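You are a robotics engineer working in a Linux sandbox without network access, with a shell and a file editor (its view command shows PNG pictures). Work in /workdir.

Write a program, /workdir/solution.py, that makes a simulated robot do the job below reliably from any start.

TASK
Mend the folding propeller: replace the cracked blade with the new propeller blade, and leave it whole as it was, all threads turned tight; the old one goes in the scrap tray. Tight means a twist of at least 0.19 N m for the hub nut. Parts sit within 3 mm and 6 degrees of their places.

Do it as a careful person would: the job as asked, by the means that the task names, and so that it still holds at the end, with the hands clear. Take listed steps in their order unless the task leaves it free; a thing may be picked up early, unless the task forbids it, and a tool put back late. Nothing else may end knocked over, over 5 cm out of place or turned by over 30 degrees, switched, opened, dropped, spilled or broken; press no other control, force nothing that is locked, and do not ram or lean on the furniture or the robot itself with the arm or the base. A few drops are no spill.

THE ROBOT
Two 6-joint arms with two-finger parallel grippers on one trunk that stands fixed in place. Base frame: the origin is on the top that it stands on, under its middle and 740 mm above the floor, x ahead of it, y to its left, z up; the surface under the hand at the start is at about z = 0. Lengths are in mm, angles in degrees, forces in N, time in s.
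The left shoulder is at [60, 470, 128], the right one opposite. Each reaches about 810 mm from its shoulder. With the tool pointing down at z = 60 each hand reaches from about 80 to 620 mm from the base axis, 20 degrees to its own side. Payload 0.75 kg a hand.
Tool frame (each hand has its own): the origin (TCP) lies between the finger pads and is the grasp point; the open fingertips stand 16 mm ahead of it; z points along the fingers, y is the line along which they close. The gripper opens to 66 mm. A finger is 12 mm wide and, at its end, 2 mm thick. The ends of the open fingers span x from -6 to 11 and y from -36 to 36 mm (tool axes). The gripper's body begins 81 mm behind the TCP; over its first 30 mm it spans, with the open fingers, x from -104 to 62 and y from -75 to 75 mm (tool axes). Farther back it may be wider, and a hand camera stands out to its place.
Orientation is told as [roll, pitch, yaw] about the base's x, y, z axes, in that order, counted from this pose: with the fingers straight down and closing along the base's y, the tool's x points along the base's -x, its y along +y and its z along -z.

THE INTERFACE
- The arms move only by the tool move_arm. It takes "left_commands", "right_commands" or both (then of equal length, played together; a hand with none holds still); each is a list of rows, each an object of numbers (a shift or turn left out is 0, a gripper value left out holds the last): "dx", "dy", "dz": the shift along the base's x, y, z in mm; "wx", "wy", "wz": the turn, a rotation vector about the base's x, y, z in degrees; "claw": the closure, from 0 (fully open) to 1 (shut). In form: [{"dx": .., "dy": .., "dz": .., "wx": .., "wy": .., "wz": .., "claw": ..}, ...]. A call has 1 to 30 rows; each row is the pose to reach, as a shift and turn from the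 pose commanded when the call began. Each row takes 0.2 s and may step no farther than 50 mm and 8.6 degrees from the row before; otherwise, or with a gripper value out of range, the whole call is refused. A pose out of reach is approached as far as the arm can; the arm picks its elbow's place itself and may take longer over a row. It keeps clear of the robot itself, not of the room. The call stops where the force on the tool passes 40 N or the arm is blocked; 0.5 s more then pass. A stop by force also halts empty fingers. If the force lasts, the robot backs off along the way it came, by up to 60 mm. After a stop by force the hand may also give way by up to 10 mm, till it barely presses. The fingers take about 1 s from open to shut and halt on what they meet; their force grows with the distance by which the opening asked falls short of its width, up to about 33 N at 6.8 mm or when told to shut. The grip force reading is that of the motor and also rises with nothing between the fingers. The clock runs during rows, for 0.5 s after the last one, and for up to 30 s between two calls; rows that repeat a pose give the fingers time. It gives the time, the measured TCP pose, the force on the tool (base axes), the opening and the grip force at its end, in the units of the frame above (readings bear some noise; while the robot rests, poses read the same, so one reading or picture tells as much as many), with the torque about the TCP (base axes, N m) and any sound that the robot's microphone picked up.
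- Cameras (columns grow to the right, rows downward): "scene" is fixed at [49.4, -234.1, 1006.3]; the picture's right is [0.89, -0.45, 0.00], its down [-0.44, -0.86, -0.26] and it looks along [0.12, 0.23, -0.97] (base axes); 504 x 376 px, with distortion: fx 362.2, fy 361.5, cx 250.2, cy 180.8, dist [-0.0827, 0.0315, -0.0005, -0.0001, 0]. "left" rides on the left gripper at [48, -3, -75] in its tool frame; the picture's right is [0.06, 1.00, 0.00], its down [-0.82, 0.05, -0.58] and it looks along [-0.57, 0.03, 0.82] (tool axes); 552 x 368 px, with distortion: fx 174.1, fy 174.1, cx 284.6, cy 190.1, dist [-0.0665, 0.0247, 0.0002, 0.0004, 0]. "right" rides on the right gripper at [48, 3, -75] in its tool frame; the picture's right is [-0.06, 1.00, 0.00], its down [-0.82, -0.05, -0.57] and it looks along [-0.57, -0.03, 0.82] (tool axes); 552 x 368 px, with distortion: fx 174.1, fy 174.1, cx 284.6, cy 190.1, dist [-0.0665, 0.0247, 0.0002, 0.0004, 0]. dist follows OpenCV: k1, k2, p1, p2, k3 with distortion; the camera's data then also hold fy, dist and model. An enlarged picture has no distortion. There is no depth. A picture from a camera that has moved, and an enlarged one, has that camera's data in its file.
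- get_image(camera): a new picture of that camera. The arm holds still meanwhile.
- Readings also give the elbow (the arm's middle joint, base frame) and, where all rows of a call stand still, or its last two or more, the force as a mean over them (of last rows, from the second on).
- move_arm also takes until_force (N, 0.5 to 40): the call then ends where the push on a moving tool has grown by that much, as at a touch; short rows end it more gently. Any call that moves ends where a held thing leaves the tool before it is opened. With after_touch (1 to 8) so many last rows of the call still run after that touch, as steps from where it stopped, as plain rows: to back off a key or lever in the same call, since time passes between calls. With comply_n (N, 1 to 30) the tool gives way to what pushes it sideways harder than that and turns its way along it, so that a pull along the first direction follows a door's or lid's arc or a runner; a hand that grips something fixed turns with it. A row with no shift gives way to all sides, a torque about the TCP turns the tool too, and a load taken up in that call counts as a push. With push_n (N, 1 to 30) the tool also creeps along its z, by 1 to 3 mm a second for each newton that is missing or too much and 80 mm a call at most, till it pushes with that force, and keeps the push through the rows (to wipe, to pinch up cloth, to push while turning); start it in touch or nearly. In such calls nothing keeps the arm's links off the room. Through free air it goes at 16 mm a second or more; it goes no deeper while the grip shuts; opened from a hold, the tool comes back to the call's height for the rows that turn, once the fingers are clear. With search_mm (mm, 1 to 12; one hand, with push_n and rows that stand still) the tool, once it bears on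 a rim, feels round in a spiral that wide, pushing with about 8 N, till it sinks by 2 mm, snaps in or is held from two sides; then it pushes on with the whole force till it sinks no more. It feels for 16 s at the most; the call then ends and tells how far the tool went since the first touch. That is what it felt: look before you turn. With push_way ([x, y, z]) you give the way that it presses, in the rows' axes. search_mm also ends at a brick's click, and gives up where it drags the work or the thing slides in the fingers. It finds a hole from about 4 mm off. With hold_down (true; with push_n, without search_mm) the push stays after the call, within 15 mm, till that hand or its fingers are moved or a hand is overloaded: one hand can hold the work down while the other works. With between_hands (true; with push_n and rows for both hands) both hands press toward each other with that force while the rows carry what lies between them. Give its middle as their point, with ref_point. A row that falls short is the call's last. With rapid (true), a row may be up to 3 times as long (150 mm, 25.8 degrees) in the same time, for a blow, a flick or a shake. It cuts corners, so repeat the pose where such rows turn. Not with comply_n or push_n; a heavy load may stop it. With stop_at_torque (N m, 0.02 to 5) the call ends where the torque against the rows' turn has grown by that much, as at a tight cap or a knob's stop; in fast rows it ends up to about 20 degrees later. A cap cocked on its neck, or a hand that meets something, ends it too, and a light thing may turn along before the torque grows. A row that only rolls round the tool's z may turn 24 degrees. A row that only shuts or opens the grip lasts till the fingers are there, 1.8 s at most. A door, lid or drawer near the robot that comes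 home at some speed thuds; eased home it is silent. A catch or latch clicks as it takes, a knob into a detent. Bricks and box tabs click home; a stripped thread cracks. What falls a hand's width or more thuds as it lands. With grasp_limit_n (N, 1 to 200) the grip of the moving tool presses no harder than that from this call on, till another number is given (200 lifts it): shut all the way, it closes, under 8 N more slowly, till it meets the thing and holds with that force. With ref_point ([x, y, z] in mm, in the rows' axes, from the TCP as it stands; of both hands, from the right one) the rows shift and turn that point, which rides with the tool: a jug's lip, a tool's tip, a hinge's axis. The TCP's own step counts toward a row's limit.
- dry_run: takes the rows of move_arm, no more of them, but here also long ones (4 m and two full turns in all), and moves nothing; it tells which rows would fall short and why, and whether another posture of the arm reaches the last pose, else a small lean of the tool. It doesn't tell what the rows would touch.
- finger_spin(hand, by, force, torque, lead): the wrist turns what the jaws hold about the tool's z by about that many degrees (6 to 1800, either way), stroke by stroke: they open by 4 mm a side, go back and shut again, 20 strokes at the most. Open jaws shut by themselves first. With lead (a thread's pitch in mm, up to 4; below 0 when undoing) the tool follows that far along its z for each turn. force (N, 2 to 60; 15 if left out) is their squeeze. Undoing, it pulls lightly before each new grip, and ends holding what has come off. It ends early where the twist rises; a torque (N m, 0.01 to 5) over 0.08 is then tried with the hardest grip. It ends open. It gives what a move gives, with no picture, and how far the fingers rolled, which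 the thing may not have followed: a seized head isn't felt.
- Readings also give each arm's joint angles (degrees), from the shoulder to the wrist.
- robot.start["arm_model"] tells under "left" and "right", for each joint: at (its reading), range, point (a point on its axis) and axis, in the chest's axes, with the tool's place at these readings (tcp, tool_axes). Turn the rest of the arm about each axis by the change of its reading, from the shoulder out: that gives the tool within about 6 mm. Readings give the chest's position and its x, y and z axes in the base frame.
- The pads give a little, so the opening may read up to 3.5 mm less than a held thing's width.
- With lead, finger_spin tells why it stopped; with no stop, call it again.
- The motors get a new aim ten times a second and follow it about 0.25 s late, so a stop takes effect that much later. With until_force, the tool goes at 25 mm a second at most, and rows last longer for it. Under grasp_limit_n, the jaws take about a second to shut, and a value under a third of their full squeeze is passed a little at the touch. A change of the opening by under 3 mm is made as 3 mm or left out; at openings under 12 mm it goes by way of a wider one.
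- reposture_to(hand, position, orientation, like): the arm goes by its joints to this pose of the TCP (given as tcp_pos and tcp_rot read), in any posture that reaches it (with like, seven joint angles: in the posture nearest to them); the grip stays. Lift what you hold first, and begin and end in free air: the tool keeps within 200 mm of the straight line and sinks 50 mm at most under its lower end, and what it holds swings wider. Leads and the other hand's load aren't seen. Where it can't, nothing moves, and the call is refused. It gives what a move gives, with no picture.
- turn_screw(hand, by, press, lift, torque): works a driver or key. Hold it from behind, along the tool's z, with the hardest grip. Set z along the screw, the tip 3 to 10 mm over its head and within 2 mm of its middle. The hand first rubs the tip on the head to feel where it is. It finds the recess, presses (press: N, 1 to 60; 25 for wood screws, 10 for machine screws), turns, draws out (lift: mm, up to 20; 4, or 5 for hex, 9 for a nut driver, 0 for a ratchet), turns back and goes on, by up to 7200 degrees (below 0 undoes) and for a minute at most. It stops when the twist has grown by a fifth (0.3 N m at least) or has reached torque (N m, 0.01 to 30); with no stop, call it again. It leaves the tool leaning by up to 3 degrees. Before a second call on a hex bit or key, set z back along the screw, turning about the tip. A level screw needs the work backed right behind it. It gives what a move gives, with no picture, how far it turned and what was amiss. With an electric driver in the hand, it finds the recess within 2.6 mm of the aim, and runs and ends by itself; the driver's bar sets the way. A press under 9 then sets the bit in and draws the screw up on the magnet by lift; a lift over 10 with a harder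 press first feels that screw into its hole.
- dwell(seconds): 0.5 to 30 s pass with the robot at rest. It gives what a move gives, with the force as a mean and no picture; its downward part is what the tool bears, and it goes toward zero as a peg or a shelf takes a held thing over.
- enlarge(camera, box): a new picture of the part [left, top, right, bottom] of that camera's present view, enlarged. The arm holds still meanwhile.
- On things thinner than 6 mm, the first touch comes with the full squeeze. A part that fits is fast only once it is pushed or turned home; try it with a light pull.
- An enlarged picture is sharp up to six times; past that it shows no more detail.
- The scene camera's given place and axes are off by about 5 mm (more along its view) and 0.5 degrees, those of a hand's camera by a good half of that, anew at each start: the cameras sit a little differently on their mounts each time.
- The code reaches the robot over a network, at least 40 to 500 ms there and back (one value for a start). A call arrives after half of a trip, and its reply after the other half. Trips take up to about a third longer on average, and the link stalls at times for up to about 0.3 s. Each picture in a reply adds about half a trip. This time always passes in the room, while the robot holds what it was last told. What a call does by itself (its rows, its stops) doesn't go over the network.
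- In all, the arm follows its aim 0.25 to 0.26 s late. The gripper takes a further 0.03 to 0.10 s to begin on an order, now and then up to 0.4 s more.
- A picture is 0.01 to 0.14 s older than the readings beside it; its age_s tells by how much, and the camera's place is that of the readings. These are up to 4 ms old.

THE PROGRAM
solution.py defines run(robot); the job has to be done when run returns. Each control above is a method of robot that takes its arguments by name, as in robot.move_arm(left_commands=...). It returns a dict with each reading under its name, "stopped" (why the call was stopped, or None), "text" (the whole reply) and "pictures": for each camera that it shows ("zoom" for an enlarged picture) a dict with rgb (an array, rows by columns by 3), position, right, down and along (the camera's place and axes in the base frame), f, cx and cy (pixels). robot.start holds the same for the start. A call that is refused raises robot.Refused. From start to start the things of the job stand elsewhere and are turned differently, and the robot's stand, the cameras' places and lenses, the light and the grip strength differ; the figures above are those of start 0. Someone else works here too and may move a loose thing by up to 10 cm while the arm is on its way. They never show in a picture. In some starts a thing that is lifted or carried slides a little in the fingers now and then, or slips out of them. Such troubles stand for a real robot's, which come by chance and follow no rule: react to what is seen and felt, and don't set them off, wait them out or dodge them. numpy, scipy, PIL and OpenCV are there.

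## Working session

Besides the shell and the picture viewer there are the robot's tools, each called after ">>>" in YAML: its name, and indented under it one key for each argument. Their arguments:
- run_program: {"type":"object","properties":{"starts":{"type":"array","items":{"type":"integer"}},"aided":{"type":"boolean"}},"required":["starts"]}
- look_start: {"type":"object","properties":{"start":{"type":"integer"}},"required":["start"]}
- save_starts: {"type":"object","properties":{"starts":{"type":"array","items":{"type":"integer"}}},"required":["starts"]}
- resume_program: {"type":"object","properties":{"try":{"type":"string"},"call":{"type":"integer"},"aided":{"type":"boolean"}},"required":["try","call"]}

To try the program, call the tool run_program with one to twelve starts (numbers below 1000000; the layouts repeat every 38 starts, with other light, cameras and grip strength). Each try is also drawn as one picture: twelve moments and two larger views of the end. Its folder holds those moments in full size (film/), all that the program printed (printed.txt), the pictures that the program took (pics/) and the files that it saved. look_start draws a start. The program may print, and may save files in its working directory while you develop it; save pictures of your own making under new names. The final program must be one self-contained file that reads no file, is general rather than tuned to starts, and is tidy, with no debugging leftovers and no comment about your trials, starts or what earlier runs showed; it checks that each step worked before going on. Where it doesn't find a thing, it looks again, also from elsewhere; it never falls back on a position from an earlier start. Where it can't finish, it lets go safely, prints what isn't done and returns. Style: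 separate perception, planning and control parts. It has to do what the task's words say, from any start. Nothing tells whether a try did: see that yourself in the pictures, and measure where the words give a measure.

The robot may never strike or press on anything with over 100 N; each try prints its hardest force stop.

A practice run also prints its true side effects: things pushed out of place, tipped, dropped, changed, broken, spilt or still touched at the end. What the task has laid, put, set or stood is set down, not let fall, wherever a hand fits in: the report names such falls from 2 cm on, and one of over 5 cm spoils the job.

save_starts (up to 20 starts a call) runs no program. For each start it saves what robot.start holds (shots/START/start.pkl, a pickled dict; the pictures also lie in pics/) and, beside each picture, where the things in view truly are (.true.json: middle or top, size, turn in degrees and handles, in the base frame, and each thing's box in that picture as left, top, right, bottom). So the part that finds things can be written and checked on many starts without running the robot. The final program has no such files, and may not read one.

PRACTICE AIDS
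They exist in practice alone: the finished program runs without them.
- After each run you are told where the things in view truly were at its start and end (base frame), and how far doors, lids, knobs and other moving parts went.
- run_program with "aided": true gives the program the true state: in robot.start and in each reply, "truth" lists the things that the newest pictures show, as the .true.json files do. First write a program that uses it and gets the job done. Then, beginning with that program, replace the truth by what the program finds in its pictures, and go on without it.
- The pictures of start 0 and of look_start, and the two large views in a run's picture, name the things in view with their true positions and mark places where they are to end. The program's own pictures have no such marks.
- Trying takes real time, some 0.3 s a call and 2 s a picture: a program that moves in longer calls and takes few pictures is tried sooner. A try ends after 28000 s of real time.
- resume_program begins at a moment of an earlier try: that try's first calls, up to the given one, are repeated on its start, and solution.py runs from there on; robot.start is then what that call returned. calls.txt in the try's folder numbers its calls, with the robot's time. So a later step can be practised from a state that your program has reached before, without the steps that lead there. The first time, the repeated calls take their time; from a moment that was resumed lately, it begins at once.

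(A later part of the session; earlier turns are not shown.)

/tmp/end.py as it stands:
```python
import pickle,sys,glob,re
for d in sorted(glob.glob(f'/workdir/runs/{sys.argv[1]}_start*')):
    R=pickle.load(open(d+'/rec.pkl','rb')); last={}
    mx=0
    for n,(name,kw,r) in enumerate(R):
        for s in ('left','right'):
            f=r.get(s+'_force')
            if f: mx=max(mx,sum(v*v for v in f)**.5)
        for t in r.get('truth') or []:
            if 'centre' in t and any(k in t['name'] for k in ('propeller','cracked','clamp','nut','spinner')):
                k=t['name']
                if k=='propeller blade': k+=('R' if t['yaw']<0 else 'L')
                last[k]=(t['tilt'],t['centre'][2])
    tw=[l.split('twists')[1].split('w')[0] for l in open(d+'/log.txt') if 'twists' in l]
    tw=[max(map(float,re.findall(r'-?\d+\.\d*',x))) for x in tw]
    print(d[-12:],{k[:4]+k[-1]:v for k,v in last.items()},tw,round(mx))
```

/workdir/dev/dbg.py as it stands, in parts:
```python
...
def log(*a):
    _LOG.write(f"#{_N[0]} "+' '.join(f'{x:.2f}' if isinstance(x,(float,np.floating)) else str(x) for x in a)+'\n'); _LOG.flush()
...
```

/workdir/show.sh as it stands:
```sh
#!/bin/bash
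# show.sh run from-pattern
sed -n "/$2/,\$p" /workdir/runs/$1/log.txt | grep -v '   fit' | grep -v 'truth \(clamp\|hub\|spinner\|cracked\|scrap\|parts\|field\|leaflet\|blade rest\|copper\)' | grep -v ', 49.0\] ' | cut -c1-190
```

```bash
cd /workdir; python3 /tmp/end.py 052; for r in 176 179; do ./show.sh 052_start$r 'fit the clamp' | grep -v press | head -24; done
```

```text
052_start170 {'propL': (0, 49.0), 'clamr': (0, 57.0), 'spinr': (0, 85.0), 'crace': (0, 8.0), 'hub t': (0, 69.0), 'propR': (0, 49.0)} [0.13, 0.35] 25
052_start171 {'propL': (0, 49.0), 'clamr': (0, 57.0), 'spinr': (0, 85.0), 'crace': (0, 8.0), 'hub t': (0, 69.0), 'propR': (0, 49.0)} [0.08, 0.41] 28
052_start172 {'propL': (0, 49.0), 'clamr': (0, 57.0), 'spinr': (0, 85.0), 'crace': (0, 8.0), 'hub t': (0, 69.0), 'propR': (0, 49.0)} [0.16, 0.38, 0.63] 23
052_start173 {'propL': (0, 49.0), 'clamr': (0, 57.0), 'spinr': (0, 85.0), 'crace': (0, 8.0), 'hub t': (0, 69.0), 'propR': (0, 49.0)} [0.09, 0.39] 28
052_start174 {'propR': (0, 49.0), 'propL': (0, 49.0), 'clamr': (0, 57.0), 'spinr': (0, 85.0), 'crace': (0, 8.0), 'hub t': (0, 69.0)} [0.09, 0.3, 0.44] 28
052_start175 {'propL': (0, 49.0), 'clamr': (0, 57.0), 'spinr': (0, 85.0), 'crace': (0, 8.0), 'hub t': (0, 69.0), 'propR': (0, 49.0)} [0.13, 0.37] 29
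052_start176 {'propL': (0, 49.0), 'clamr': (0, 57.0), 'spinr': (0, 85.0), 'crace': (0, 8.0), 'hub t': (0, 69.0), 'propR': (0, 49.0)} [0.14, 0.37] 25
052_start177 {'propL': (0, 49.0), 'clamr': (0, 57.0), 'spinr': (0, 85.0), 'crace': (0, 8.0), 'hub t': (0, 69.0), 'propR': (0, 49.0)} [0.08, 0.35] 25
052_start178 {'propL': (0, 49.0), 'clamr': (0, 57.0), 'spinr': (0, 85.0), 'crace': (0, 8.0), 'hub t': (0, 69.0), 'propR': (0, 49.0)} [0.13, 0.43] 26
052_start179 {'propL': (0, 49.0), 'clamr': (0, 57.0), 'spinr': (0, 85.0), 'crace': (0, 8.0), 'hub t': (0, 69.0), 'propR': (0, 49.0)} [0.13, 0.35] 26
052_start180 {'propR': (0, 49.0), 'propL': (0, 49.0), 'clamr': (0, 57.0), 'spinr': (0, 85.0), 'crace': (0, 8.0), 'hub t': (0, 69.0)} [0.22, 0.39] 31
052_start181 {'propL': (0, 49.0), 'clamr': (0, 57.0), 'spinr': (0, 85.0), 'crace': (0, 8.0), 'hub t': (0, 69.0), 'propR': (0, 49.0)} [0.15, 0.41] 23
#252 ===== fit the clamp bar 388.00
#252 grip clamp bar left [ 3.  0. 18.  0.  0.  0.] [302.61 207.05   0.78   0.44  -0.23 -89.6 ] 0.00
#255 find clamp bar [0.91, 0.62, 0.61]
#259 close clamp bar [302.24 207.1    1.08  -0.04   0.34 -89.78] [0. 0. 0. 0. 0. 0.] 0.00 0 [4.  4.  3.  1.5 1.5 3. ]
#259 TROUBLE the clamp bar is not where it was 397.90
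#267 find clamp bar [0.93, 0.63, 0.61]
#267 grip clamp bar left [ 3.  0. 18.  0.  0.  0.] [378.52 201.85  -1.58  -0.01   0.   -89.38] 1.41
#270 find clamp bar [0.92, 0.62, 0.59]
#274 close clamp bar [378.64 202.03   2.13   0.26  -0.19 -89.41] [ 0.35  0.46 -0.37 -0.65 -0.26  0.08] 0.92 373 [0.1  0.05 0.18 0.38 0.71 0.07]
#278 shut on clamp bar left [377.88 199.01  18.69   0.11  -0.26 -89.56] F [-0.8, 0.0, -0.2] T [0.07, 0.06, 0.06] w 23.20 g 32.40 t 423.50
#281 load clamp bar [ 3.21  0.02 16.61 -0.19  0.31 -0.1 ] [ 0.12  0.02  0.07 -0.03  0.25  0.06] 0.76 241 [0.05 0.07 0.1  0.56 0.21 0.05]
#284 load clamp bar [ 3.35  0.03 16.63 -0.13  0.87 -0.11] [ 0.14  0.01  0.02  0.06  0.56 -0.01] 0.76 241 [0.04 0.06 0.1  0.5  0.22 0.05]
#284 bearing [-0.24 -0.46 -0.87  0.17  0.05 -0.09] 0.90 371 [0.04 0.15 0.16 0.14 0.11 0.05]
#287 load clamp bar [ 3.35  0.03 16.66 -0.2   0.92 -0.1 ] [ 0.   -0.    0.03 -0.06  0.05  0.  ] 0.76 241 [0.04 0.06 0.1  0.49 0.22 0.05]
#287 bearing [ 0.12 -0.23  0.5   0.03 -0.04 -0.01] 0.89 390 [0.04 0.13 0.14 0.14 0.1  0.05]
#296 load clamp bar [ 3.34  0.03 16.69 -0.18  0.89 -0.11] [-0.01  0.    0.02  0.02 -0.03 -0.01] 0.74 235 [0.04 0.06 0.1  0.5  0.22 0.05]
#296 bearing [-0.23  0.02  0.    0.02 -0.04  0.05] 0.90 411 [0.04 0.11 0.13 0.13 0.09 0.05]
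#296 line up [ 0.31 -1.18  1.64  0.13 -0.21 -0.23]
#300 load clamp bar [ 3.38 -0.02 16.65  0.17  0.95 -0.12] [ 0.05 -0.05 -0.04  0.35  0.07 -0.02] 0.76 239 [0.05 0.07 0.11 0.54 0.22 0.05]
#300 bearing [-0.3  -0.56  1.5  -0.02  0.12 -0.04] 0.90 390 [0.04 0.12 0.14 0.14 0.1  0.06]
#300 line up [ 0.59  0.47 -1.41  0.21 -0.67  0.01]
#308 load clamp bar [ 3.36  0.01 16.69 -0.08  0.95 -0.1 ] [-0.02  0.03  0.04 -0.25 -0.    0.03] 0.76 240 [0.04 0.06 0.11 0.5  0.23 0.05]
#308 bearing [ 0.49  0.69 -1.23 -0.01 -0.1   0.06] 0.90 406 [0.04 0.12 0.13 0.14 0.1  0.05]
#308 line up [-0.34 -1.37  1.29 -0.08 -0.32 -0.02]
#232 ===== fit the clamp bar 337.00
#232 grip clamp bar left [ 3.  0. 18.  0.  0.  0.] [135.35 236.16  -0.7    0.07  -0.26 -89.54] 0.00
#235 find clamp bar [0.87, 0.59, 0.56]
#239 close clamp bar [140.51 244.8   -0.15   0.52   0.47 -89.54] [0. 0. 0. 0. 0. 0.] 0.00 0 [4.  4.  3.  1.5 1.5 3. ]
#239 TROUBLE the clamp bar is not where it was 345.90
#247 find clamp bar [0.87, 0.62, 0.55]
#247 grip clamp bar left [ 3.  0. 18.  0.  0.  0.] [175.5  285.12  -2.3    0.37   0.03 -89.49] 0.35
#250 find clamp bar [0.85, 0.59, 0.56]
#254 close clamp bar [173.51 285.35  -1.43   1.53  -0.09 -89.71] [-0.12  0.04 -0.69 -1.1  -1.39  0.02] 0.91 370 [0.1  0.06 0.19 0.39 0.77 0.07]
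#258 shut on clamp bar left [172.86 282.81  16.14   1.53  -0.11 -89.86] F [0.5, 0.2, -0.1] T [-0.2, -0.2, -0.03] w 23.10 g 33.30 t 370.50
#261 load clamp bar [ 2.19  0.26 17.66 -1.21 -0.31 -0.19] [-0.38  0.26  0.08 -1.21 -0.33 -0.04] 0.76 232 [0.05 0.07 0.11 0.54 0.25 0.05]
#264 load clamp bar [ 2.48  0.1  17.74 -0.12  1.59 -0.19] [ 0.29 -0.16  0.08  1.1   1.89 -0.01] 0.76 243 [0.05 0.06 0.12 0.5  0.26 0.05]
#264 bearing [ 0.84  0.03 -0.04 -0.02 -0.05 -0.11] 0.72 310 [0.04 0.14 0.15 0.16 0.1  0.07]
#267 load clamp bar [ 1.49  0.08 18.01  0.07  2.32 -0.15] [-0.99 -0.02  0.27  0.19  0.73  0.03] 0.67 213 [0.05 0.1  0.14 0.77 0.27 0.07]
#267 bearing [ 0.15 -0.38 -0.02  0.1   0.07  0.01] 0.79 373 [0.04 0.12 0.13 0.16 0.09 0.06]
#276 load clamp bar [ 1.53 -0.01 17.99  0.78  2.37 -0.16] [ 0.04 -0.09 -0.02  0.72  0.04 -0.04] 0.70 224 [0.06 0.09 0.14 0.67 0.24 0.07]
#276 bearing [ 0.27 -0.64  0.9   0.15  0.1   0.12] 0.74 346 [0.04 0.15 0.13 0.2  0.09 0.06]
#276 line up [-0.52  0.46 -0.74 -0.05 -0.96 -0.02]
#284 load clamp bar [ 1.49 -0.1  18.01  1.28  2.51 -0.14] [-0.04 -0.09  0.01  0.49  0.14 -0.  ] 0.72 228 [0.05 0.09 0.14 0.67 0.25 0.07]
#284 bearing [-0.02  0.57 -0.84 -0.04 -0.03 -0.07] 0.73 339 [0.04 0.13 0.14 0.16 0.09 0.06]
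#284 line up [ 0.58 -0.56 -0.36 -0.31 -0.23  0.12]
#292 load clamp bar [ 1.54 -0.26 17.9   2.33  2.47 -0.06] [ 0.04 -0.16 -0.1   1.05 -0.04  0.03] 0.71 216 [0.06 0.09 0.16 0.7  0.27 0.07]
#292 bearing [ 0.21 -0.67 -0.22 -0.12 -0.03  0.09] 0.75 356 [0.04 0.13 0.14 0.16 0.09 0.05]
#292 line up [-0.66  1.89 -0.95  0.46 -0.95 -0.18]
```

```bash
cd /workdir; grep -h twists runs/052_start172/log.txt runs/052_start174/log.txt runs/051_start143/log.txt runs/051_start157/log.txt | cut -c1-260; grep -h heard runs/05*/log.txt | sed 's/^#[0-9]* //' | sort | uniq -c; python3 - <<'E'
import glob,re
import numpy as np
M=[]
for f in glob.glob('/workdir/runs/0[3-5]*/log.txt'):
    t=re.findall(r'twists \[([^\]]*)\]',open(f).read())
    if t: M.append((max(float(x) for s in t for x in s.split()),f))
M.sort(); print(len(M),np.percentile([m[0] for m in M],[0,10,50,90,99]),M[-6:])
E
```

```text
#375 twists [ 0.    0.    0.01  0.02 -0.06 -0.01  0.16  0.04  0.02 -0.02  0.01  0.06 -0.01  0.01] w 24.20
#393 twists [0.   0.   0.04 0.09 0.13 0.3  0.37 0.27 0.38 0.3  0.38 0.21 0.31 0.16] w 24.60
#409 twists [ 0.    0.    0.21  0.23  0.17  0.32  0.32 -0.01  0.01  0.63  0.58] w 20.90
#406 twists [0.   0.   0.06 0.03 0.02 0.07 0.08 0.09 0.07 0.07 0.05 0.06 0.09] w 24.30
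#422 twists [0.   0.   0.17 0.1  0.12 0.27 0.27 0.3  0.27 0.24 0.12 0.15] w 24.20
#430 twists [0.   0.   0.44 0.4 ] w 24.20
#602 twists [0.   0.   0.11 0.1  0.06 0.03 0.09 0.12 0.09 0.09 0.07 0.08 0.07] w 24.20
#620 twists [0.   0.   0.11 0.04 0.04 0.16 0.05 0.1  0.04 0.1  0.14 0.12 0.09 0.06] w 24.20
#642 twists [0.   0.   0.06 0.05 0.1  0.13 0.07 0.19 0.12 0.25 0.18 0.33 0.23 0.33 0.34 0.21 0.27 0.25] w 24.40
#650 twists [0.   0.   0.39 0.42] w 24.20
#498 twists [0.   0.   0.06 0.08 0.1  0.09 0.03 0.06 0.04 0.11 0.07 0.03 0.05] w 24.60
#517 twists [0.   0.   0.07 0.05 0.09 0.19 0.16 0.21 0.23 0.24 0.32 0.27 0.26 0.18 0.15] w 24.40
#525 twists [0.   0.   0.39 0.36] w 24.10
     24 heard: pop
     24 heard: snap
     10 heard: thud
158 [0.32   0.36   0.4    0.463  0.5472] [(0.48, '/workdir/runs/051_start164/log.txt'), (0.49, '/workdir/runs/036_start81/log.txt'), (0.52, '/workdir/runs/044_start119/log.txt'), (0.53, '/workdir/runs/047_start22/log.txt'), (0.57, '/workdir/runs/049_start148/log.txt'), (0.63, '/workdir/runs/052_start172/log.txt')]
```

>>> run_program:
  starts: [182,183,184,185,186,187,188,189,190,191,192,193]
  aided: true

```text
start 182: the program ran to its end; ended at 687 s after 490 calls; force stops 0; side effects: none; picture: runs/053_start182/film.png
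truly, at the start (base frame, mm): propeller blade middle [135.0, 251.0, 28.0], turned -5.0 degrees; propeller blade middle [165.0, 103.0, 49.0], turned 90.0 degrees; clamp bar middle [165.0, 0.0, 57.0], turned -90.0 degrees; spinner middle [165.0, 0.0, 85.0], turned -90.0 degrees; cracked blade middle [165.0, -103.0, 49.0], turned -90.0 degrees; scrap tray top [185.0, -233.0, 4.0], turned -71.0 degrees; leaflet middle [460.0, -9.0, 133.0], turned -91.0 degrees; scrap tray middle [185.0, -233.0, 14.0], turned -71.0 degrees; blade rest middle [133.0, 251.0, 12.0], turned -95.0 degrees; field case middle [520.0, -430.0, 38.0], turned -90.0 degrees; parts bin middle [500.0, 340.0, 30.0], turned -90.0 degrees
truly, at the end (base frame, mm): propeller blade middle [165.0, -103.0, 49.0], turned -90.0 degrees; propeller blade middle [165.0, 103.0, 49.0], turned 90.0 degrees; clamp bar middle [166.0, 0.0, 57.0], turned -90.0 degrees; spinner middle [165.0, 0.0, 85.0], turned -90.0 degrees; cracked blade middle [180.0, -231.0, 8.0], turned -161.0 degrees; scrap tray top [185.0, -233.0, 4.0], turned -71.0 degrees; field case middle [520.0, -430.0, 38.0], turned -90.0 degrees; parts bin middle [500.0, 510.0, 30.0], turned -90.0 degrees; parts bin middle [500.0, 340.0, 30.0], turned -90.0 degrees; scrap tray middle [185.0, -233.0, 14.0], turned -71.0 degrees; blade rest middle [133.0, 251.0, 12.0], turned -95.0 degrees
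The propeller is mended.

start 183: the program ran to its end; ended at 555 s after 435 calls; force stops 0; side effects: none; picture: runs/053_start183/film.png
truly, at the start (base frame, mm): propeller blade middle [300.0, 375.0, 28.0], turned -26.0 degrees; propeller blade middle [215.0, 153.0, 49.0], turned 90.0 degrees; clamp bar middle [215.0, 50.0, 57.0], turned -90.0 degrees; spinner middle [215.0, 50.0, 85.0], turned -90.0 degrees; cracked blade middle [215.0, -53.0, 49.0], turned -90.0 degrees; scrap tray top [249.0, -296.0, 4.0], turned -98.0 degrees; leaflet middle [427.0, 45.0, 133.0], turned -86.0 degrees; blade rest middle [298.0, 375.0, 12.0], turned -116.0 degrees; scrap tray middle [249.0, -296.0, 14.0], turned -98.0 degrees; parts bin middle [550.0, 390.0, 30.0], turned -90.0 degrees; field case middle [570.0, -380.0, 38.0], turned -90.0 degrees; copper link middle [-20.0, -150.0, 8.0], turned -90.0 degrees
truly, at the end (base frame, mm): propeller blade middle [215.0, -53.0, 49.0], turned -90.0 degrees; propeller blade middle [215.0, 153.0, 49.0], turned 90.0 degrees; clamp bar middle [216.0, 50.0, 57.0], turned -90.0 degrees; spinner middle [215.0, 50.0, 85.0], turned -89.0 degrees; cracked blade middle [246.0, -296.0, 8.0], turned -8.0 degrees; scrap tray top [249.0, -296.0, 4.0], turned -98.0 degrees; blade rest middle [298.0, 375.0, 12.0], turned -116.0 degrees; scrap tray middle [249.0, -296.0, 14.0], turned -98.0 degrees; field case middle [570.0, -380.0, 38.0], turned -90.0 degrees; parts bin middle [550.0, 390.0, 30.0], turned -90.0 degrees; parts bin middle [550.0, 560.0, 30.0], turned -90.0 degrees
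The propeller is mended.

start 184: the program ran to its end; ended at 680 s after 530 calls; force stops 1, the hardest at 49 N; side effects: none; picture: runs/053_start184/film.png
truly, at the start (base frame, mm): propeller blade middle [277.0, 405.0, 28.0], turned 14.0 degrees; propeller blade middle [215.0, 203.0, 49.0], turned 90.0 degrees; clamp bar middle [215.0, 100.0, 57.0], turned -90.0 degrees; spinner middle [215.0, 100.0, 85.0], turned -90.0 degrees; cracked blade middle [215.0, -3.0, 49.0], turned -90.0 degrees; scrap tray top [196.0, -214.0, 4.0], turned -118.0 degrees; field case middle [570.0, -330.0, 38.0], turned -90.0 degrees; blade rest middle [275.0, 405.0, 12.0], turned -76.0 degrees; scrap tray middle [196.0, -214.0, 14.0], turned -118.0 degrees; leaflet middle [525.0, 127.0, 133.0], turned -92.0 degrees; parts bin middle [550.0, 440.0, 30.0], turned -90.0 degrees
truly, at the end (base frame, mm): propeller blade middle [215.0, -2.0, 49.0], turned -90.0 degrees; propeller blade middle [215.0, 202.0, 49.0], turned 90.0 degrees; clamp bar middle [215.0, 100.0, 57.0], turned -90.0 degrees; spinner middle [215.0, 100.0, 85.0], turned -78.0 degrees; cracked blade middle [193.0, -215.0, 8.0], turned -29.0 degrees; scrap tray top [196.0, -214.0, 4.0], turned -118.0 degrees; blade rest middle [276.0, 413.0, 12.0], turned -78.0 degrees; parts bin middle [550.0, 440.0, 30.0], turned -90.0 degrees; parts bin middle [550.0, 610.0, 30.0], turned -90.0 degrees; field case middle [570.0, -330.0, 38.0], turned -90.0 degrees; scrap tray middle [196.0, -214.0, 14.0], turned -118.0 degrees; leaflet middle [525.0, 127.0, 133.0], turned -92.0 degrees
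Could not fit the new blade: the left arm did not get there: stopped in row 10 (left hand): the held thing left the tool; the commanded pose is now the measured one.
Could not fit the new blade: the left arm did not get there: stopped in row 4 (left hand): the force on the tool passed its limit at 49 N (the readings are from after the stop); the commanded pose is now the measured one.
The propeller is mended.

start 185: the program ran to its end; ended at 981 s after 692 calls; force stops 0; side effects: none; picture: runs/053_start185/film.png
truly, at the start (base frame, mm): propeller blade middle [197.0, 270.0, 28.0], turned 34.0 degrees; propeller blade middle [215.0, 53.0, 49.0], turned 90.0 degrees; clamp bar middle [215.0, -50.0, 57.0], turned -90.0 degrees; spinner middle [215.0, -50.0, 85.0], turned -90.0 degrees; cracked blade middle [215.0, -153.0, 49.0], turned -90.0 degrees; scrap tray top [272.0, -392.0, 4.0], turned -120.0 degrees; leaflet middle [460.0, -38.0, 133.0], turned -88.0 degrees; scrap tray middle [272.0, -392.0, 14.0], turned -120.0 degrees; blade rest middle [195.0, 269.0, 12.0], turned -56.0 degrees; parts bin middle [550.0, 290.0, 30.0], turned -90.0 degrees
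truly, at the end (base frame, mm): propeller blade middle [305.0, 24.0, 4.0], turned -90.0 degrees; propeller blade middle [215.0, 53.0, 49.0], turned 90.0 degrees; clamp bar middle [290.0, -234.0, 5.0], turned -90.0 degrees; hub nut middle [122.0, -170.0, 8.0], turned -33.0 degrees; spinner middle [299.0, -133.0, 23.0], turned -90.0 degrees; cracked blade middle [269.0, -387.0, 8.0], turned 150.0 degrees; scrap tray top [272.0, -392.0, 4.0], turned -120.0 degrees; scrap tray middle [272.0, -392.0, 14.0], turned -120.0 degrees; parts bin middle [550.0, 460.0, 30.0], turned -90.0 degrees; field case middle [570.0, -480.0, 38.0], turned -90.0 degrees; blade rest middle [195.0, 269.0, 12.0], turned -56.0 degrees; parts bin middle [550.0, 290.0, 30.0], turned -90.0 degrees
Could not fit the new blade: the left hand does not see the stand.
Could not fit the new blade: the left hand does not see the stand.
Could not fit the new blade: the left hand does not see the stand.
Could not fit the new blade: the left hand does not see the stand.
Could not fit the new blade: the left hand does not see the stand.
Could not fit the new blade: the left hand does not see the stand.
Could not fit the new blade: the left hand does not see the stand.
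Could not fit the new blade: the left hand does not see the stand.
Could not fit the new blade: the left hand does not see the stand.
Not done: fit the new blade; keep the good blade in its place; fit the clamp bar; start the hub nut; turn the hub nut tight; press the spinner on.

start 186: the program ran to its end; ended at 670 s after 515 calls; force stops 0; side effects: none; picture: runs/053_start186/film.png
truly, at the start (base frame, mm): propeller blade middle [241.0, 245.0, 28.0], turned -23.0 degrees; propeller blade middle [215.0, 53.0, 49.0], turned 90.0 degrees; clamp bar middle [215.0, -50.0, 57.0], turned -90.0 degrees; spinner middle [215.0, -50.0, 85.0], turned -90.0 degrees; cracked blade middle [215.0, -153.0, 49.0], turned -90.0 degrees; scrap tray top [297.0, -372.0, 4.0], turned -82.0 degrees; leaflet middle [545.0, -57.0, 133.0], turned -80.0 degrees; scrap tray middle [297.0, -372.0, 14.0], turned -82.0 degrees; blade rest middle [239.0, 245.0, 12.0], turned -113.0 degrees; field case middle [570.0, -480.0, 38.0], turned -90.0 degrees; parts bin middle [550.0, 290.0, 30.0], turned -90.0 degrees; copper link middle [-20.0, -250.0, 8.0], turned -90.0 degrees
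truly, at the end (base frame, mm): propeller blade middle [215.0, -153.0, 49.0], turned -90.0 degrees; propeller blade middle [215.0, 53.0, 49.0], turned 90.0 degrees; clamp bar middle [215.0, -50.0, 57.0], turned -91.0 degrees; hub nut middle [215.0, -50.0, 69.0], turned -80.0 degrees; spinner middle [215.0, -50.0, 85.0], turned -90.0 degrees; cracked blade middle [300.0, -369.0, 8.0], turned -172.0 degrees; scrap tray top [297.0, -372.0, 4.0], turned -82.0 degrees; scrap tray middle [297.0, -372.0, 14.0], turned -82.0 degrees; field case middle [570.0, -480.0, 38.0], turned -90.0 degrees; parts bin middle [550.0, 460.0, 30.0], turned -90.0 degrees; blade rest middle [241.0, 245.0, 12.0], turned -113.0 degrees; parts bin middle [550.0, 290.0, 30.0], turned -90.0 degrees
Could not fit the new blade: the left arm did not get there: stopped in row 11 (left hand): the held thing left the tool; the commanded pose is now the measured one.
The propeller is mended.

start 187: the program ran to its end; ended at 985 s after 588 calls; force stops 0; side effects: none; picture: runs/053_start187/film.png
truly, at the start (base frame, mm): propeller blade middle [277.0, 416.0, 28.0], turned 8.0 degrees; propeller blade middle [215.0, 203.0, 49.0], turned 90.0 degrees; clamp bar middle [215.0, 100.0, 57.0], turned -90.0 degrees; spinner middle [215.0, 100.0, 85.0], turned -90.0 degrees; cracked blade middle [215.0, -3.0, 49.0], turned -90.0 degrees; scrap tray top [313.0, -246.0, 4.0], turned -110.0 degrees; scrap tray middle [313.0, -246.0, 14.0], turned -110.0 degrees; leaflet middle [560.0, 94.0, 133.0], turned -102.0 degrees; blade rest middle [275.0, 416.0, 12.0], turned -82.0 degrees; copper link middle [-20.0, -100.0, 8.0], turned -90.0 degrees; parts bin middle [550.0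, 440.0, 30.0], turned -90.0 degrees
truly, at the end (base frame, mm): propeller blade middle [215.0, -3.0, 49.0], turned -90.0 degrees; propeller blade middle [215.0, 203.0, 49.0], turned 90.0 degrees; clamp bar middle [216.0, 100.0, 57.0], turned -90.0 degrees; spinner middle [215.0, 100.0, 85.0], turned -90.0 degrees; cracked blade middle [315.0, -241.0, 8.0], turned -21.0 degrees; scrap tray top [313.0, -246.0, 4.0], turned -110.0 degrees; blade rest middle [275.0, 416.0, 12.0], turned -82.0 degrees; parts bin middle [550.0, 440.0, 30.0], turned -90.0 degrees; scrap tray middle [313.0, -246.0, 14.0], turned -110.0 degrees; parts bin middle [550.0, 610.0, 30.0], turned -90.0 degrees; field case middle [570.0, -330.0, 38.0], turned -90.0 degrees
Could not fit the clamp bar: the clamp bar is not where it was.
Could not fit the clamp bar: the left arm did not get there: stopped in row 5 (left hand): the held thing left the tool; the commanded pose is now the measured one.
Could not fit the clamp bar: the left arm did not get there: stopped in row 11 (left hand): the held thing left the tool; the commanded pose is now the measured one.
Could not fit the clamp bar: the left arm did not get there: stopped in row 5 (left hand): the held thing left the tool; the commanded pose is now the measured one.
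The propeller is mended.

start 188: the program ran to its end; ended at 682 s after 478 calls; force stops 0; side effects: none; picture: runs/053_start188/film.png
truly, at the start (base frame, mm): propeller blade middle [279.0, 344.0, 28.0], turned -37.0 degrees; propeller blade middle [215.0, 153.0, 49.0], turned 90.0 degrees; clamp bar middle [215.0, 50.0, 57.0], turned -90.0 degrees; spinner middle [215.0, 50.0, 85.0], turned -90.0 degrees; cracked blade middle [215.0, -53.0, 49.0], turned -90.0 degrees; scrap tray top [188.0, -273.0, 4.0], turned -94.0 degrees; blade rest middle [278.0, 345.0, 12.0], turned -127.0 degrees; leaflet middle [571.0, 92.0, 133.0], turned -90.0 degrees; scrap tray middle [188.0, -273.0, 14.0], turned -94.0 degrees; parts bin middle [550.0, 390.0, 30.0], turned -90.0 degrees; copper link middle [-20.0, -150.0, 8.0], turned -90.0 degrees
truly, at the end (base frame, mm): propeller blade middle [215.0, -53.0, 49.0], turned -90.0 degrees; propeller blade middle [215.0, 153.0, 49.0], turned 90.0 degrees; clamp bar middle [215.0, 50.0, 57.0], turned -90.0 degrees; spinner middle [215.0, 50.0, 85.0], turned -90.0 degrees; cracked blade middle [187.0, -270.0, 8.0], turned 176.0 degrees; scrap tray top [188.0, -273.0, 4.0], turned -94.0 degrees; blade rest middle [278.0, 345.0, 12.0], turned -127.0 degrees; field case middle [570.0, -380.0, 38.0], turned -90.0 degrees; parts bin middle [550.0, 390.0, 30.0], turned -90.0 degrees; parts bin middle [550.0, 560.0, 30.0], turned -90.0 degrees; scrap tray middle [188.0, -273.0, 14.0], turned -94.0 degrees
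The propeller is mended.

start 189: the program ran to its end; ended at 598 s after 476 calls; force stops 0; side effects: none; picture: runs/053_start189/film.png
truly, at the start (base frame, mm): propeller blade middle [250.0, 349.0, 28.0], turned 16.0 degrees; propeller blade middle [215.0, 153.0, 49.0], turned 90.0 degrees; clamp bar middle [215.0, 50.0, 57.0], turned -90.0 degrees; spinner middle [215.0, 50.0, 85.0], turned -90.0 degrees; cracked blade middle [215.0, -53.0, 49.0], turned -90.0 degrees; scrap tray top [308.0, -267.0, 4.0], turned -98.0 degrees; leaflet middle [508.0, 74.0, 133.0], turned -88.0 degrees; blade rest middle [248.0, 348.0, 12.0], turned -74.0 degrees; scrap tray middle [308.0, -267.0, 14.0], turned -98.0 degrees; copper link middle [-20.0, -150.0, 8.0], turned -90.0 degrees; parts bin middle [550.0, 390.0, 30.0], turned -90.0 degrees
truly, at the end (base frame, mm): propeller blade middle [215.0, -53.0, 49.0], turned -90.0 degrees; propeller blade middle [215.0, 153.0, 49.0], turned 90.0 degrees; clamp bar middle [215.0, 50.0, 57.0], turned -91.0 degrees; spinner middle [215.0, 50.0, 85.0], turned -89.0 degrees; cracked blade middle [309.0, -264.0, 8.0], turned -8.0 degrees; scrap tray top [308.0, -267.0, 4.0], turned -98.0 degrees; blade rest middle [248.0, 348.0, 12.0], turned -74.0 degrees; scrap tray middle [308.0, -267.0, 14.0], turned -98.0 degrees; field case middle [570.0, -380.0, 38.0], turned -90.0 degrees; parts bin middle [550.0, 560.0, 30.0], turned -90.0 degrees; parts bin middle [550.0, 390.0, 30.0], turned -90.0 degrees
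The propeller is mended.

start 190: the program ran to its end; ended at 626 s after 463 calls; force stops 0; side effects: none; picture: runs/053_start190/film.png
truly, at the start (base frame, mm): propeller blade middle [175.0, 293.0, 28.0], turned 37.0 degrees; propeller blade middle [215.0, 53.0, 49.0], turned 90.0 degrees; clamp bar middle [215.0, -50.0, 57.0], turned -90.0 degrees; spinner middle [215.0, -50.0, 85.0], turned -90.0 degrees; cracked blade middle [215.0, -153.0, 49.0], turned -90.0 degrees; scrap tray top [170.0, -275.0, 4.0], turned -95.0 degrees; leaflet middle [545.0, -91.0, 133.0], turned -92.0 degrees; scrap tray middle [170.0, -275.0, 14.0], turned -95.0 degrees; blade rest middle [173.0, 292.0, 12.0], turned -53.0 degrees; parts bin middle [550.0, 290.0, 30.0], turned -90.0 degrees; copper link middle [-20.0, -250.0, 8.0], turned -90.0 degrees
truly, at the end (base frame, mm): propeller blade middle [215.0, -153.0, 49.0], turned -90.0 degrees; propeller blade middle [215.0, 53.0, 49.0], turned 90.0 degrees; clamp bar middle [215.0, -51.0, 57.0], turned -90.0 degrees; hub nut middle [215.0, -50.0, 69.0], turned -34.0 degrees; spinner middle [215.0, -50.0, 85.0], turned -90.0 degrees; cracked blade middle [169.0, -274.0, 8.0], turned 175.0 degrees; scrap tray top [170.0, -275.0, 4.0], turned -95.0 degrees; field case middle [570.0, -480.0, 38.0], turned -90.0 degrees; parts bin middle [550.0, 460.0, 30.0], turned -90.0 degrees; blade rest middle [173.0, 292.0, 12.0], turned -53.0 degrees; scrap tray middle [170.0, -275.0, 14.0], turned -95.0 degrees; parts bin middle [550.0, 290.0, 30.0], turned -90.0 degrees
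The propeller is mended.

start 191: the program ran to its end; ended at 686 s after 482 calls; force stops 0; side effects: none; picture: runs/053_start191/film.png
truly, at the start (base frame, mm): propeller blade middle [172.0, 288.0, 28.0], turned 32.0 degrees; propeller blade middle [165.0, 103.0, 49.0], turned 90.0 degrees; clamp bar middle [165.0, 0.0, 57.0], turned -90.0 degrees; spinner middle [165.0, 0.0, 85.0], turned -90.0 degrees; cracked blade middle [165.0, -103.0, 49.0], turned -90.0 degrees; scrap tray top [130.0, -250.0, 4.0], turned -111.0 degrees; leaflet middle [482.0, -15.0, 133.0], turned -94.0 degrees; blade rest middle [170.0, 288.0, 12.0], turned -58.0 degrees; parts bin middle [500.0, 340.0, 30.0], turned -90.0 degrees; scrap tray middle [130.0, -250.0, 14.0], turned -111.0 degrees
truly, at the end (base frame, mm): propeller blade middle [165.0, -103.0, 49.0], turned -90.0 degrees; propeller blade middle [165.0, 103.0, 49.0], turned 90.0 degrees; clamp bar middle [165.0, 0.0, 57.0], turned -90.0 degrees; spinner middle [165.0, 0.0, 85.0], turned -75.0 degrees; cracked blade middle [131.0, -252.0, 8.0], turned -21.0 degrees; scrap tray top [130.0, -250.0, 4.0], turned -111.0 degrees; field case middle [520.0, -430.0, 38.0], turned -90.0 degrees; parts bin middle [500.0, 510.0, 30.0], turned -90.0 degrees; parts bin middle [500.0, 340.0, 30.0], turned -90.0 degrees; blade rest middle [170.0, 288.0, 12.0], turned -58.0 degrees; scrap tray middle [130.0, -250.0, 14.0], turned -111.0 degrees
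Could not take the clamp bar off: the left arm did not get there: stopped in row 12 (left hand): the held thing left the tool; the commanded pose is now the measured one.
The propeller is mended.

start 192: the program ran to its end; ended at 633 s after 432 calls; force stops 0; side effects: none; picture: runs/053_start192/film.png
truly, at the start (base frame, mm): propeller blade middle [115.0, 266.0, 28.0], turned 25.0 degrees; propeller blade middle [165.0, 103.0, 49.0], turned 90.0 degrees; clamp bar middle [165.0, 0.0, 57.0], turned -90.0 degrees; spinner middle [165.0, 0.0, 85.0], turned -90.0 degrees; cracked blade middle [165.0, -103.0, 49.0], turned -90.0 degrees; scrap tray top [143.0, -276.0, 4.0], turned -93.0 degrees; leaflet middle [516.0, -18.0, 133.0], turned -99.0 degrees; scrap tray middle [143.0, -276.0, 14.0], turned -93.0 degrees; blade rest middle [113.0, 265.0, 12.0], turned -65.0 degrees; parts bin middle [500.0, 340.0, 30.0], turned -90.0 degrees; field case middle [520.0, -430.0, 38.0], turned -90.0 degrees
truly, at the end (base frame, mm): propeller blade middle [165.0, -103.0, 49.0], turned -90.0 degrees; propeller blade middle [165.0, 103.0, 49.0], turned 90.0 degrees; clamp bar middle [166.0, 0.0, 57.0], turned -90.0 degrees; spinner middle [165.0, 0.0, 85.0], turned -102.0 degrees; cracked blade middle [138.0, -274.0, 8.0], turned 177.0 degrees; scrap tray top [143.0, -276.0, 4.0], turned -93.0 degrees; parts bin middle [500.0, 510.0, 30.0], turned -90.0 degrees; field case middle [520.0, -430.0, 38.0], turned -90.0 degrees; parts bin middle [500.0, 340.0, 30.0], turned -90.0 degrees; scrap tray middle [143.0, -276.0, 14.0], turned -93.0 degrees; blade rest middle [113.0, 265.0, 12.0], turned -65.0 degrees
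The propeller is mended.

start 193: the program ran to its end; ended at 626 s after 447 calls; force stops 0; side effects: none; picture: runs/053_start193/film.png
truly, at the start (base frame, mm): propeller blade middle [269.0, 372.0, 28.0], turned -5.0 degrees; propeller blade middle [215.0, 153.0, 49.0], turned 90.0 degrees; clamp bar middle [215.0, 50.0, 57.0], turned -90.0 degrees; spinner middle [215.0, 50.0, 85.0], turned -90.0 degrees; cracked blade middle [215.0, -53.0, 49.0], turned -90.0 degrees; scrap tray top [247.0, -273.0, 4.0], turned -72.0 degrees; leaflet middle [549.0, 48.0, 133.0], turned -94.0 degrees; scrap tray middle [247.0, -273.0, 14.0], turned -72.0 degrees; blade rest middle [267.0, 372.0, 12.0], turned -95.0 degrees; parts bin middle [550.0, 390.0, 30.0], turned -90.0 degrees; field case middle [570.0, -380.0, 38.0], turned -90.0 degrees
truly, at the end (base frame, mm): propeller blade middle [215.0, -53.0, 49.0], turned -90.0 degrees; propeller blade middle [215.0, 153.0, 49.0], turned 90.0 degrees; clamp bar middle [216.0, 50.0, 57.0], turned -90.0 degrees; spinner middle [215.0, 50.0, 85.0], turned -90.0 degrees; cracked blade middle [243.0, -270.0, 8.0], turned -163.0 degrees; scrap tray top [247.0, -273.0, 4.0], turned -72.0 degrees; blade rest middle [267.0, 372.0, 12.0], turned -95.0 degrees; scrap tray middle [247.0, -273.0, 14.0], turned -72.0 degrees; parts bin middle [550.0, 560.0, 30.0], turned -90.0 degrees; parts bin middle [550.0, 390.0, 30.0], turned -90.0 degrees; field case middle [570.0, -380.0, 38.0], turned -90.0 degrees
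The propeller is mended.
```

```bash
cd /workdir; python3 /tmp/end.py 053 | cut -c1-200; ./show.sh 053_start185 'fit the new' | grep -v 'press\|truth' | head -50
```

```text
053_start182 {'propR': (0, 49.0), 'propL': (0, 49.0), 'clamr': (0, 57.0), 'spinr': (0, 85.0), 'crace': (0, 8.0), 'hub t': (0, 69.0)} [0.1, 0.12, 0.13, 0.38] 27
053_start183 {'propR': (0, 49.0), 'propL': (0, 49.0), 'clamr': (0, 57.0), 'spinr': (0, 85.0), 'crace': (0, 8.0), 'hub t': (0, 69.0)} [0.14, 0.41] 23
053_start184 {'propL': (0, 49.0), 'clamr': (0, 57.0), 'spinr': (0, 85.0), 'crace': (0, 8.0), 'hub t': (0, 69.0), 'propR': (0, 49.0)} [0.14, 0.35, 0.4] 29
053_start185 {'propL': (0, 49.0), 'clamr': (0, 5.0), 'spinr': (0, 23.0), 'crace': (0, 8.0), 'hub t': (0, 8.0), 'propR': (0, 4.0)} [] 33
053_start186 {'propR': (0, 49.0), 'propL': (0, 49.0), 'clamr': (0, 57.0), 'spinr': (0, 85.0), 'crace': (0, 8.0), 'hub t': (0, 69.0)} [0.24, 0.45] 28
053_start187 {'propL': (0, 49.0), 'clamr': (0, 57.0), 'spinr': (0, 85.0), 'crace': (0, 8.0), 'hub t': (0, 69.0), 'propR': (0, 49.0)} [0.1, 0.42] 32
053_start188 {'propR': (0, 49.0), 'propL': (0, 49.0), 'clamr': (0, 57.0), 'spinr': (0, 85.0), 'crace': (0, 8.0), 'hub t': (0, 69.0)} [0.13, 0.42] 26
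053_start189 {'propL': (0, 49.0), 'clamr': (0, 57.0), 'spinr': (0, 85.0), 'crace': (0, 8.0), 'hub t': (0, 69.0), 'propR': (0, 49.0)} [0.1, 0.35] 23
053_start190 {'propL': (0, 49.0), 'clamr': (0, 57.0), 'spinr': (0, 85.0), 'crace': (0, 8.0), 'hub t': (0, 69.0), 'propR': (0, 49.0)} [0.11, 0.41] 36
053_start191 {'propL': (0, 49.0), 'clamr': (0, 57.0), 'spinr': (0, 85.0), 'crace': (0, 8.0), 'hub t': (0, 69.0), 'propR': (0, 49.0)} [0.11, 0.43] 23
053_start192 {'propL': (0, 49.0), 'clamr': (0, 57.0), 'spinr': (0, 85.0), 'crace': (0, 8.0), 'hub t': (0, 69.0), 'propR': (0, 49.0)} [0.11, 0.43] 24
053_start193 {'propR': (0, 49.0), 'propL': (0, 49.0), 'clamr': (0, 57.0), 'spinr': (0, 85.0), 'crace': (0, 8.0), 'hub t': (0, 69.0)} [0.12, 0.45] 30
#183 ===== fit the new blade 281.50
#185 find new blade [0.95, 0.94, 0.94, 0.93, 0.5, 0.5]
#188 find new blade [0.95, 0.94, 0.88, 0.88, 0.49, 0.46]
#188 grip new blade left [18.52  0.   17.85  0.   -8.    0.  ] [123.21 248.11  12.4    0.26  -0.8   34.14] 21.90
#191 find new blade [0.93, 0.9, 0.81, 0.81, 0.46, 0.43]
#195 close new blade [124.84 250.46  16.76  -0.11   0.65  33.67] [-0.84  1.59  1.65 -0.07  0.17 -0.14] 0.91 335 [0.05 0.05 0.22 0.31 0.24 0.05]
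#199 shut on new blade left [141.06 261.12  33.86  -0.38  -7.3   33.74] F [2.3, -5.3, -0.3] T [0.25, 0.13, 0.1] w 17.00 g 33.50 t 312.90
#202 load new blade [20.7  -0.21 13.12 -0.33  7.85 -0.7 ] [-0.72 -0.21 -1.38 -0.07 -0.1  -0.72] 0.96 275 [0.03 0.03 0.11 0.3  0.08 0.08]
#205 load new blade [20.72 -0.32 13.99 -0.42  8.89 -0.05] [ 0.01 -0.1   0.87 -0.08  1.04  0.67] 0.81 230 [0.05 0.04 0.2  0.48 0.16 0.14]
#205 bearing [-0.12 -3.37 -5.05 -0.03  0.1  -0.07] 0.35 209 [0.04 0.21 0.2  0.25 0.19 0.06]
#208 load new blade [20.61 -0.34 13.93 -0.36  7.2  -0.88] [-0.1  -0.02 -0.05  0.05 -1.69 -0.84] 0.68 194 [0.07 0.05 0.21 0.53 0.19 0.15]
#208 bearing [ 0.95 -1.85  0.43 -0.11  0.38  0.03] 0.33 185 [0.04 0.18 0.14 0.22 0.15 0.06]
#211 load new blade [20.73 -0.39 13.64  0.01  7.39 -0.94] [ 0.11 -0.05 -0.29  0.37  0.18 -0.1 ] 0.61 174 [0.07 0.05 0.2  0.51 0.19 0.14]
#211 bearing [-0.84 -1.03 -0.41  0.09 -0.47 -0.05] 0.31 177 [0.04 0.17 0.13 0.22 0.14 0.06]
#220 load new blade [20.84 -0.34 13.42 -0.38  7.35 -0.86] [ 0.11  0.05 -0.22 -0.39 -0.03  0.12] 0.62 176 [0.08 0.05 0.21 0.55 0.21 0.15]
#220 bearing [-0.29 -0.04  0.1   0.01 -0.31  0.04] 0.30 170 [0.04 0.17 0.13 0.23 0.16 0.06]
#220 line up [ 0.59  0.28  0.64 -0.33  1.33 -0.23]
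#223 load new blade [19.81 -0.3  10.89 -0.58  7.78 -1.38] [-1.03  0.04 -2.53 -0.18  0.43 -0.49] 0.43 117 [0.09 0.06 0.27 0.64 0.45 0.86]
#223 bearing [-0.8   0.3  -0.   -0.09 -0.54 -0.06] 0.30 162 [0.04 0.18 0.13 0.23 0.15 0.07]
#223 bearing [ 0.24  0.74  0.05 -0.14  0.22 -0.07] 0.29 158 [0.04 0.18 0.13 0.23 0.18 0.07]
#223 TROUBLE the left hand does not see the stand 336.70
#227 parking new blade [ 90.   140.     0.     0.     0.   -88.62] [296.31 108.9 ] 8.32
#237 down left [298.6   90.16  15.18   0.2   -7.89 -90.36] F [-10.0, 12.0, 7.1] T [0.22, 0.27, 0.02] w 16.70 g 33.20 t 359.20
#243 find new blade [0.84, 0.83, 0.7, 0.7, 0.56, 0.56, 0.42, 0.41, 0.38]
#247 uprightness 0.99 220 0.77 170
#247 grip new blade left [18.52  0.   17.85  0.   -8.    0.  ] [300.61 105.98   0.    -0.04   0.69 -89.7 ] 2.48
#250 find new blade [0.81, 0.8, 0.6, 0.6, 0.44, 0.41, 0.41, 0.41, 0.39]
#254 close new blade [298.88 107.14  -1.52  -0.19   0.31 -89.93] [-0.    0.85 -0.49 -0.29  0.13 -0.17] 0.88 329 [0.04 0.06 0.18 0.11 0.42 0.06]
#258 shut on new blade left [299.82  87.7   15.61  -0.07  -8.2  -90.25] F [-2.2, 3.9, -0.2] T [-0.32, -0.13, 0.06] w 17.30 g 32.60 t 392.80
#261 load new blade [21.62  0.12 14.01  0.12  8.3   0.18] [-0.06  0.12 -0.17  0.04 -0.22  0.5 ] 0.80 233 [0.03 0.04 0.11 0.43 0.14 0.12]
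#264 load new blade [21.48  0.12 14.78 -0.16  7.71  0.15] [-0.14  0.01  0.76 -0.27 -0.59  0.01] 0.81 236 [0.05 0.04 0.19 0.46 0.21 0.14]
#264 bearing [ 0.49  0.23  0.02 -0.09  0.35 -0.11] 0.37 224 [0.05 0.21 0.22 0.26 0.18 0.06]
#267 load new blade [21.46  0.1  14.84 -0.14  7.71  0.15] [-0.02 -0.02  0.06  0.01  0.   -0.01] 0.72 212 [0.06 0.05 0.2  0.53 0.2  0.15]
#267 bearing [ 0.62 -0.02  0.12  0.04  0.49 -0.02] 0.33 191 [0.04 0.19 0.16 0.24 0.16 0.06]
#270 load new blade [21.61  0.11 14.51 -0.09  7.9   0.18] [ 0.15  0.02 -0.33  0.06  0.19  0.03] 0.62 183 [0.07 0.06 0.2  0.57 0.2  0.16]
#270 bearing [-1.02 -0.19 -0.16  0.01 -0.66  0.07] 0.31 170 [0.04 0.18 0.14 0.23 0.15 0.06]
#279 load new blade [21.6   0.08 14.5  -0.04  7.87  0.14] [-0.01 -0.03 -0.01  0.05 -0.03 -0.05] 0.64 188 [0.07 0.05 0.2  0.55 0.2  0.15]
#279 bearing [ 0.86 -0.03  0.3   0.01  0.65 -0.2 ] 0.31 174 [0.04 0.18 0.14 0.23 0.15 0.06]
#279 line up [-0.41  0.46 -0.32  0.13 -0.77  0.22]
#282    unsure [-0.87  0.   -2.78 -0.35  0.33 -0.29] 0.44 0.46
#282 load new blade [20.69  0.07 11.77 -0.1   7.92  0.06] [-0.91 -0.01 -2.73 -0.06  0.04 -0.06] 0.43 122 [0.08 0.04 0.25 0.28 0.23 0.29]
#282 bearing [-0.38 -0.02  0.13 -0.02 -0.38  0.21] 0.30 160 [0.04 0.18 0.14 0.23 0.17 0.07]
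#282 bearing [-0.91  0.15  0.15 -0.07 -0.75  0.18] 0.29 159 [0.04 0.18 0.14 0.24 0.17 0.07]
#282 TROUBLE the left hand does not see the stand 413.60
#286 parking new blade [ 90.   140.     0.     0.     0.   -90.06] [296.31 108.9 ] 8.32
#296 down left [297.34  88.42  15.72   0.23  -8.37 -90.09] F [1.4, -4.6, 13.9] T [0.33, 0.34, -0.07] w 17.00 g 33.50 t 436.00
#302 find new blade [0.85, 0.84, 0.71, 0.71, 0.57, 0.57, 0.43, 0.4, 0.38]
#306 uprightness 0.99 220 0.75 165
#306 grip new blade left [18.52  0.   17.85  0.   -8.    0.  ] [296.79 105.05   0.51  -0.21   0.48 -90.34] 1.90
#309 find new blade [0.81, 0.8, 0.6, 0.6, 0.42, 0.42, 0.41, 0.41, 0.41]
```

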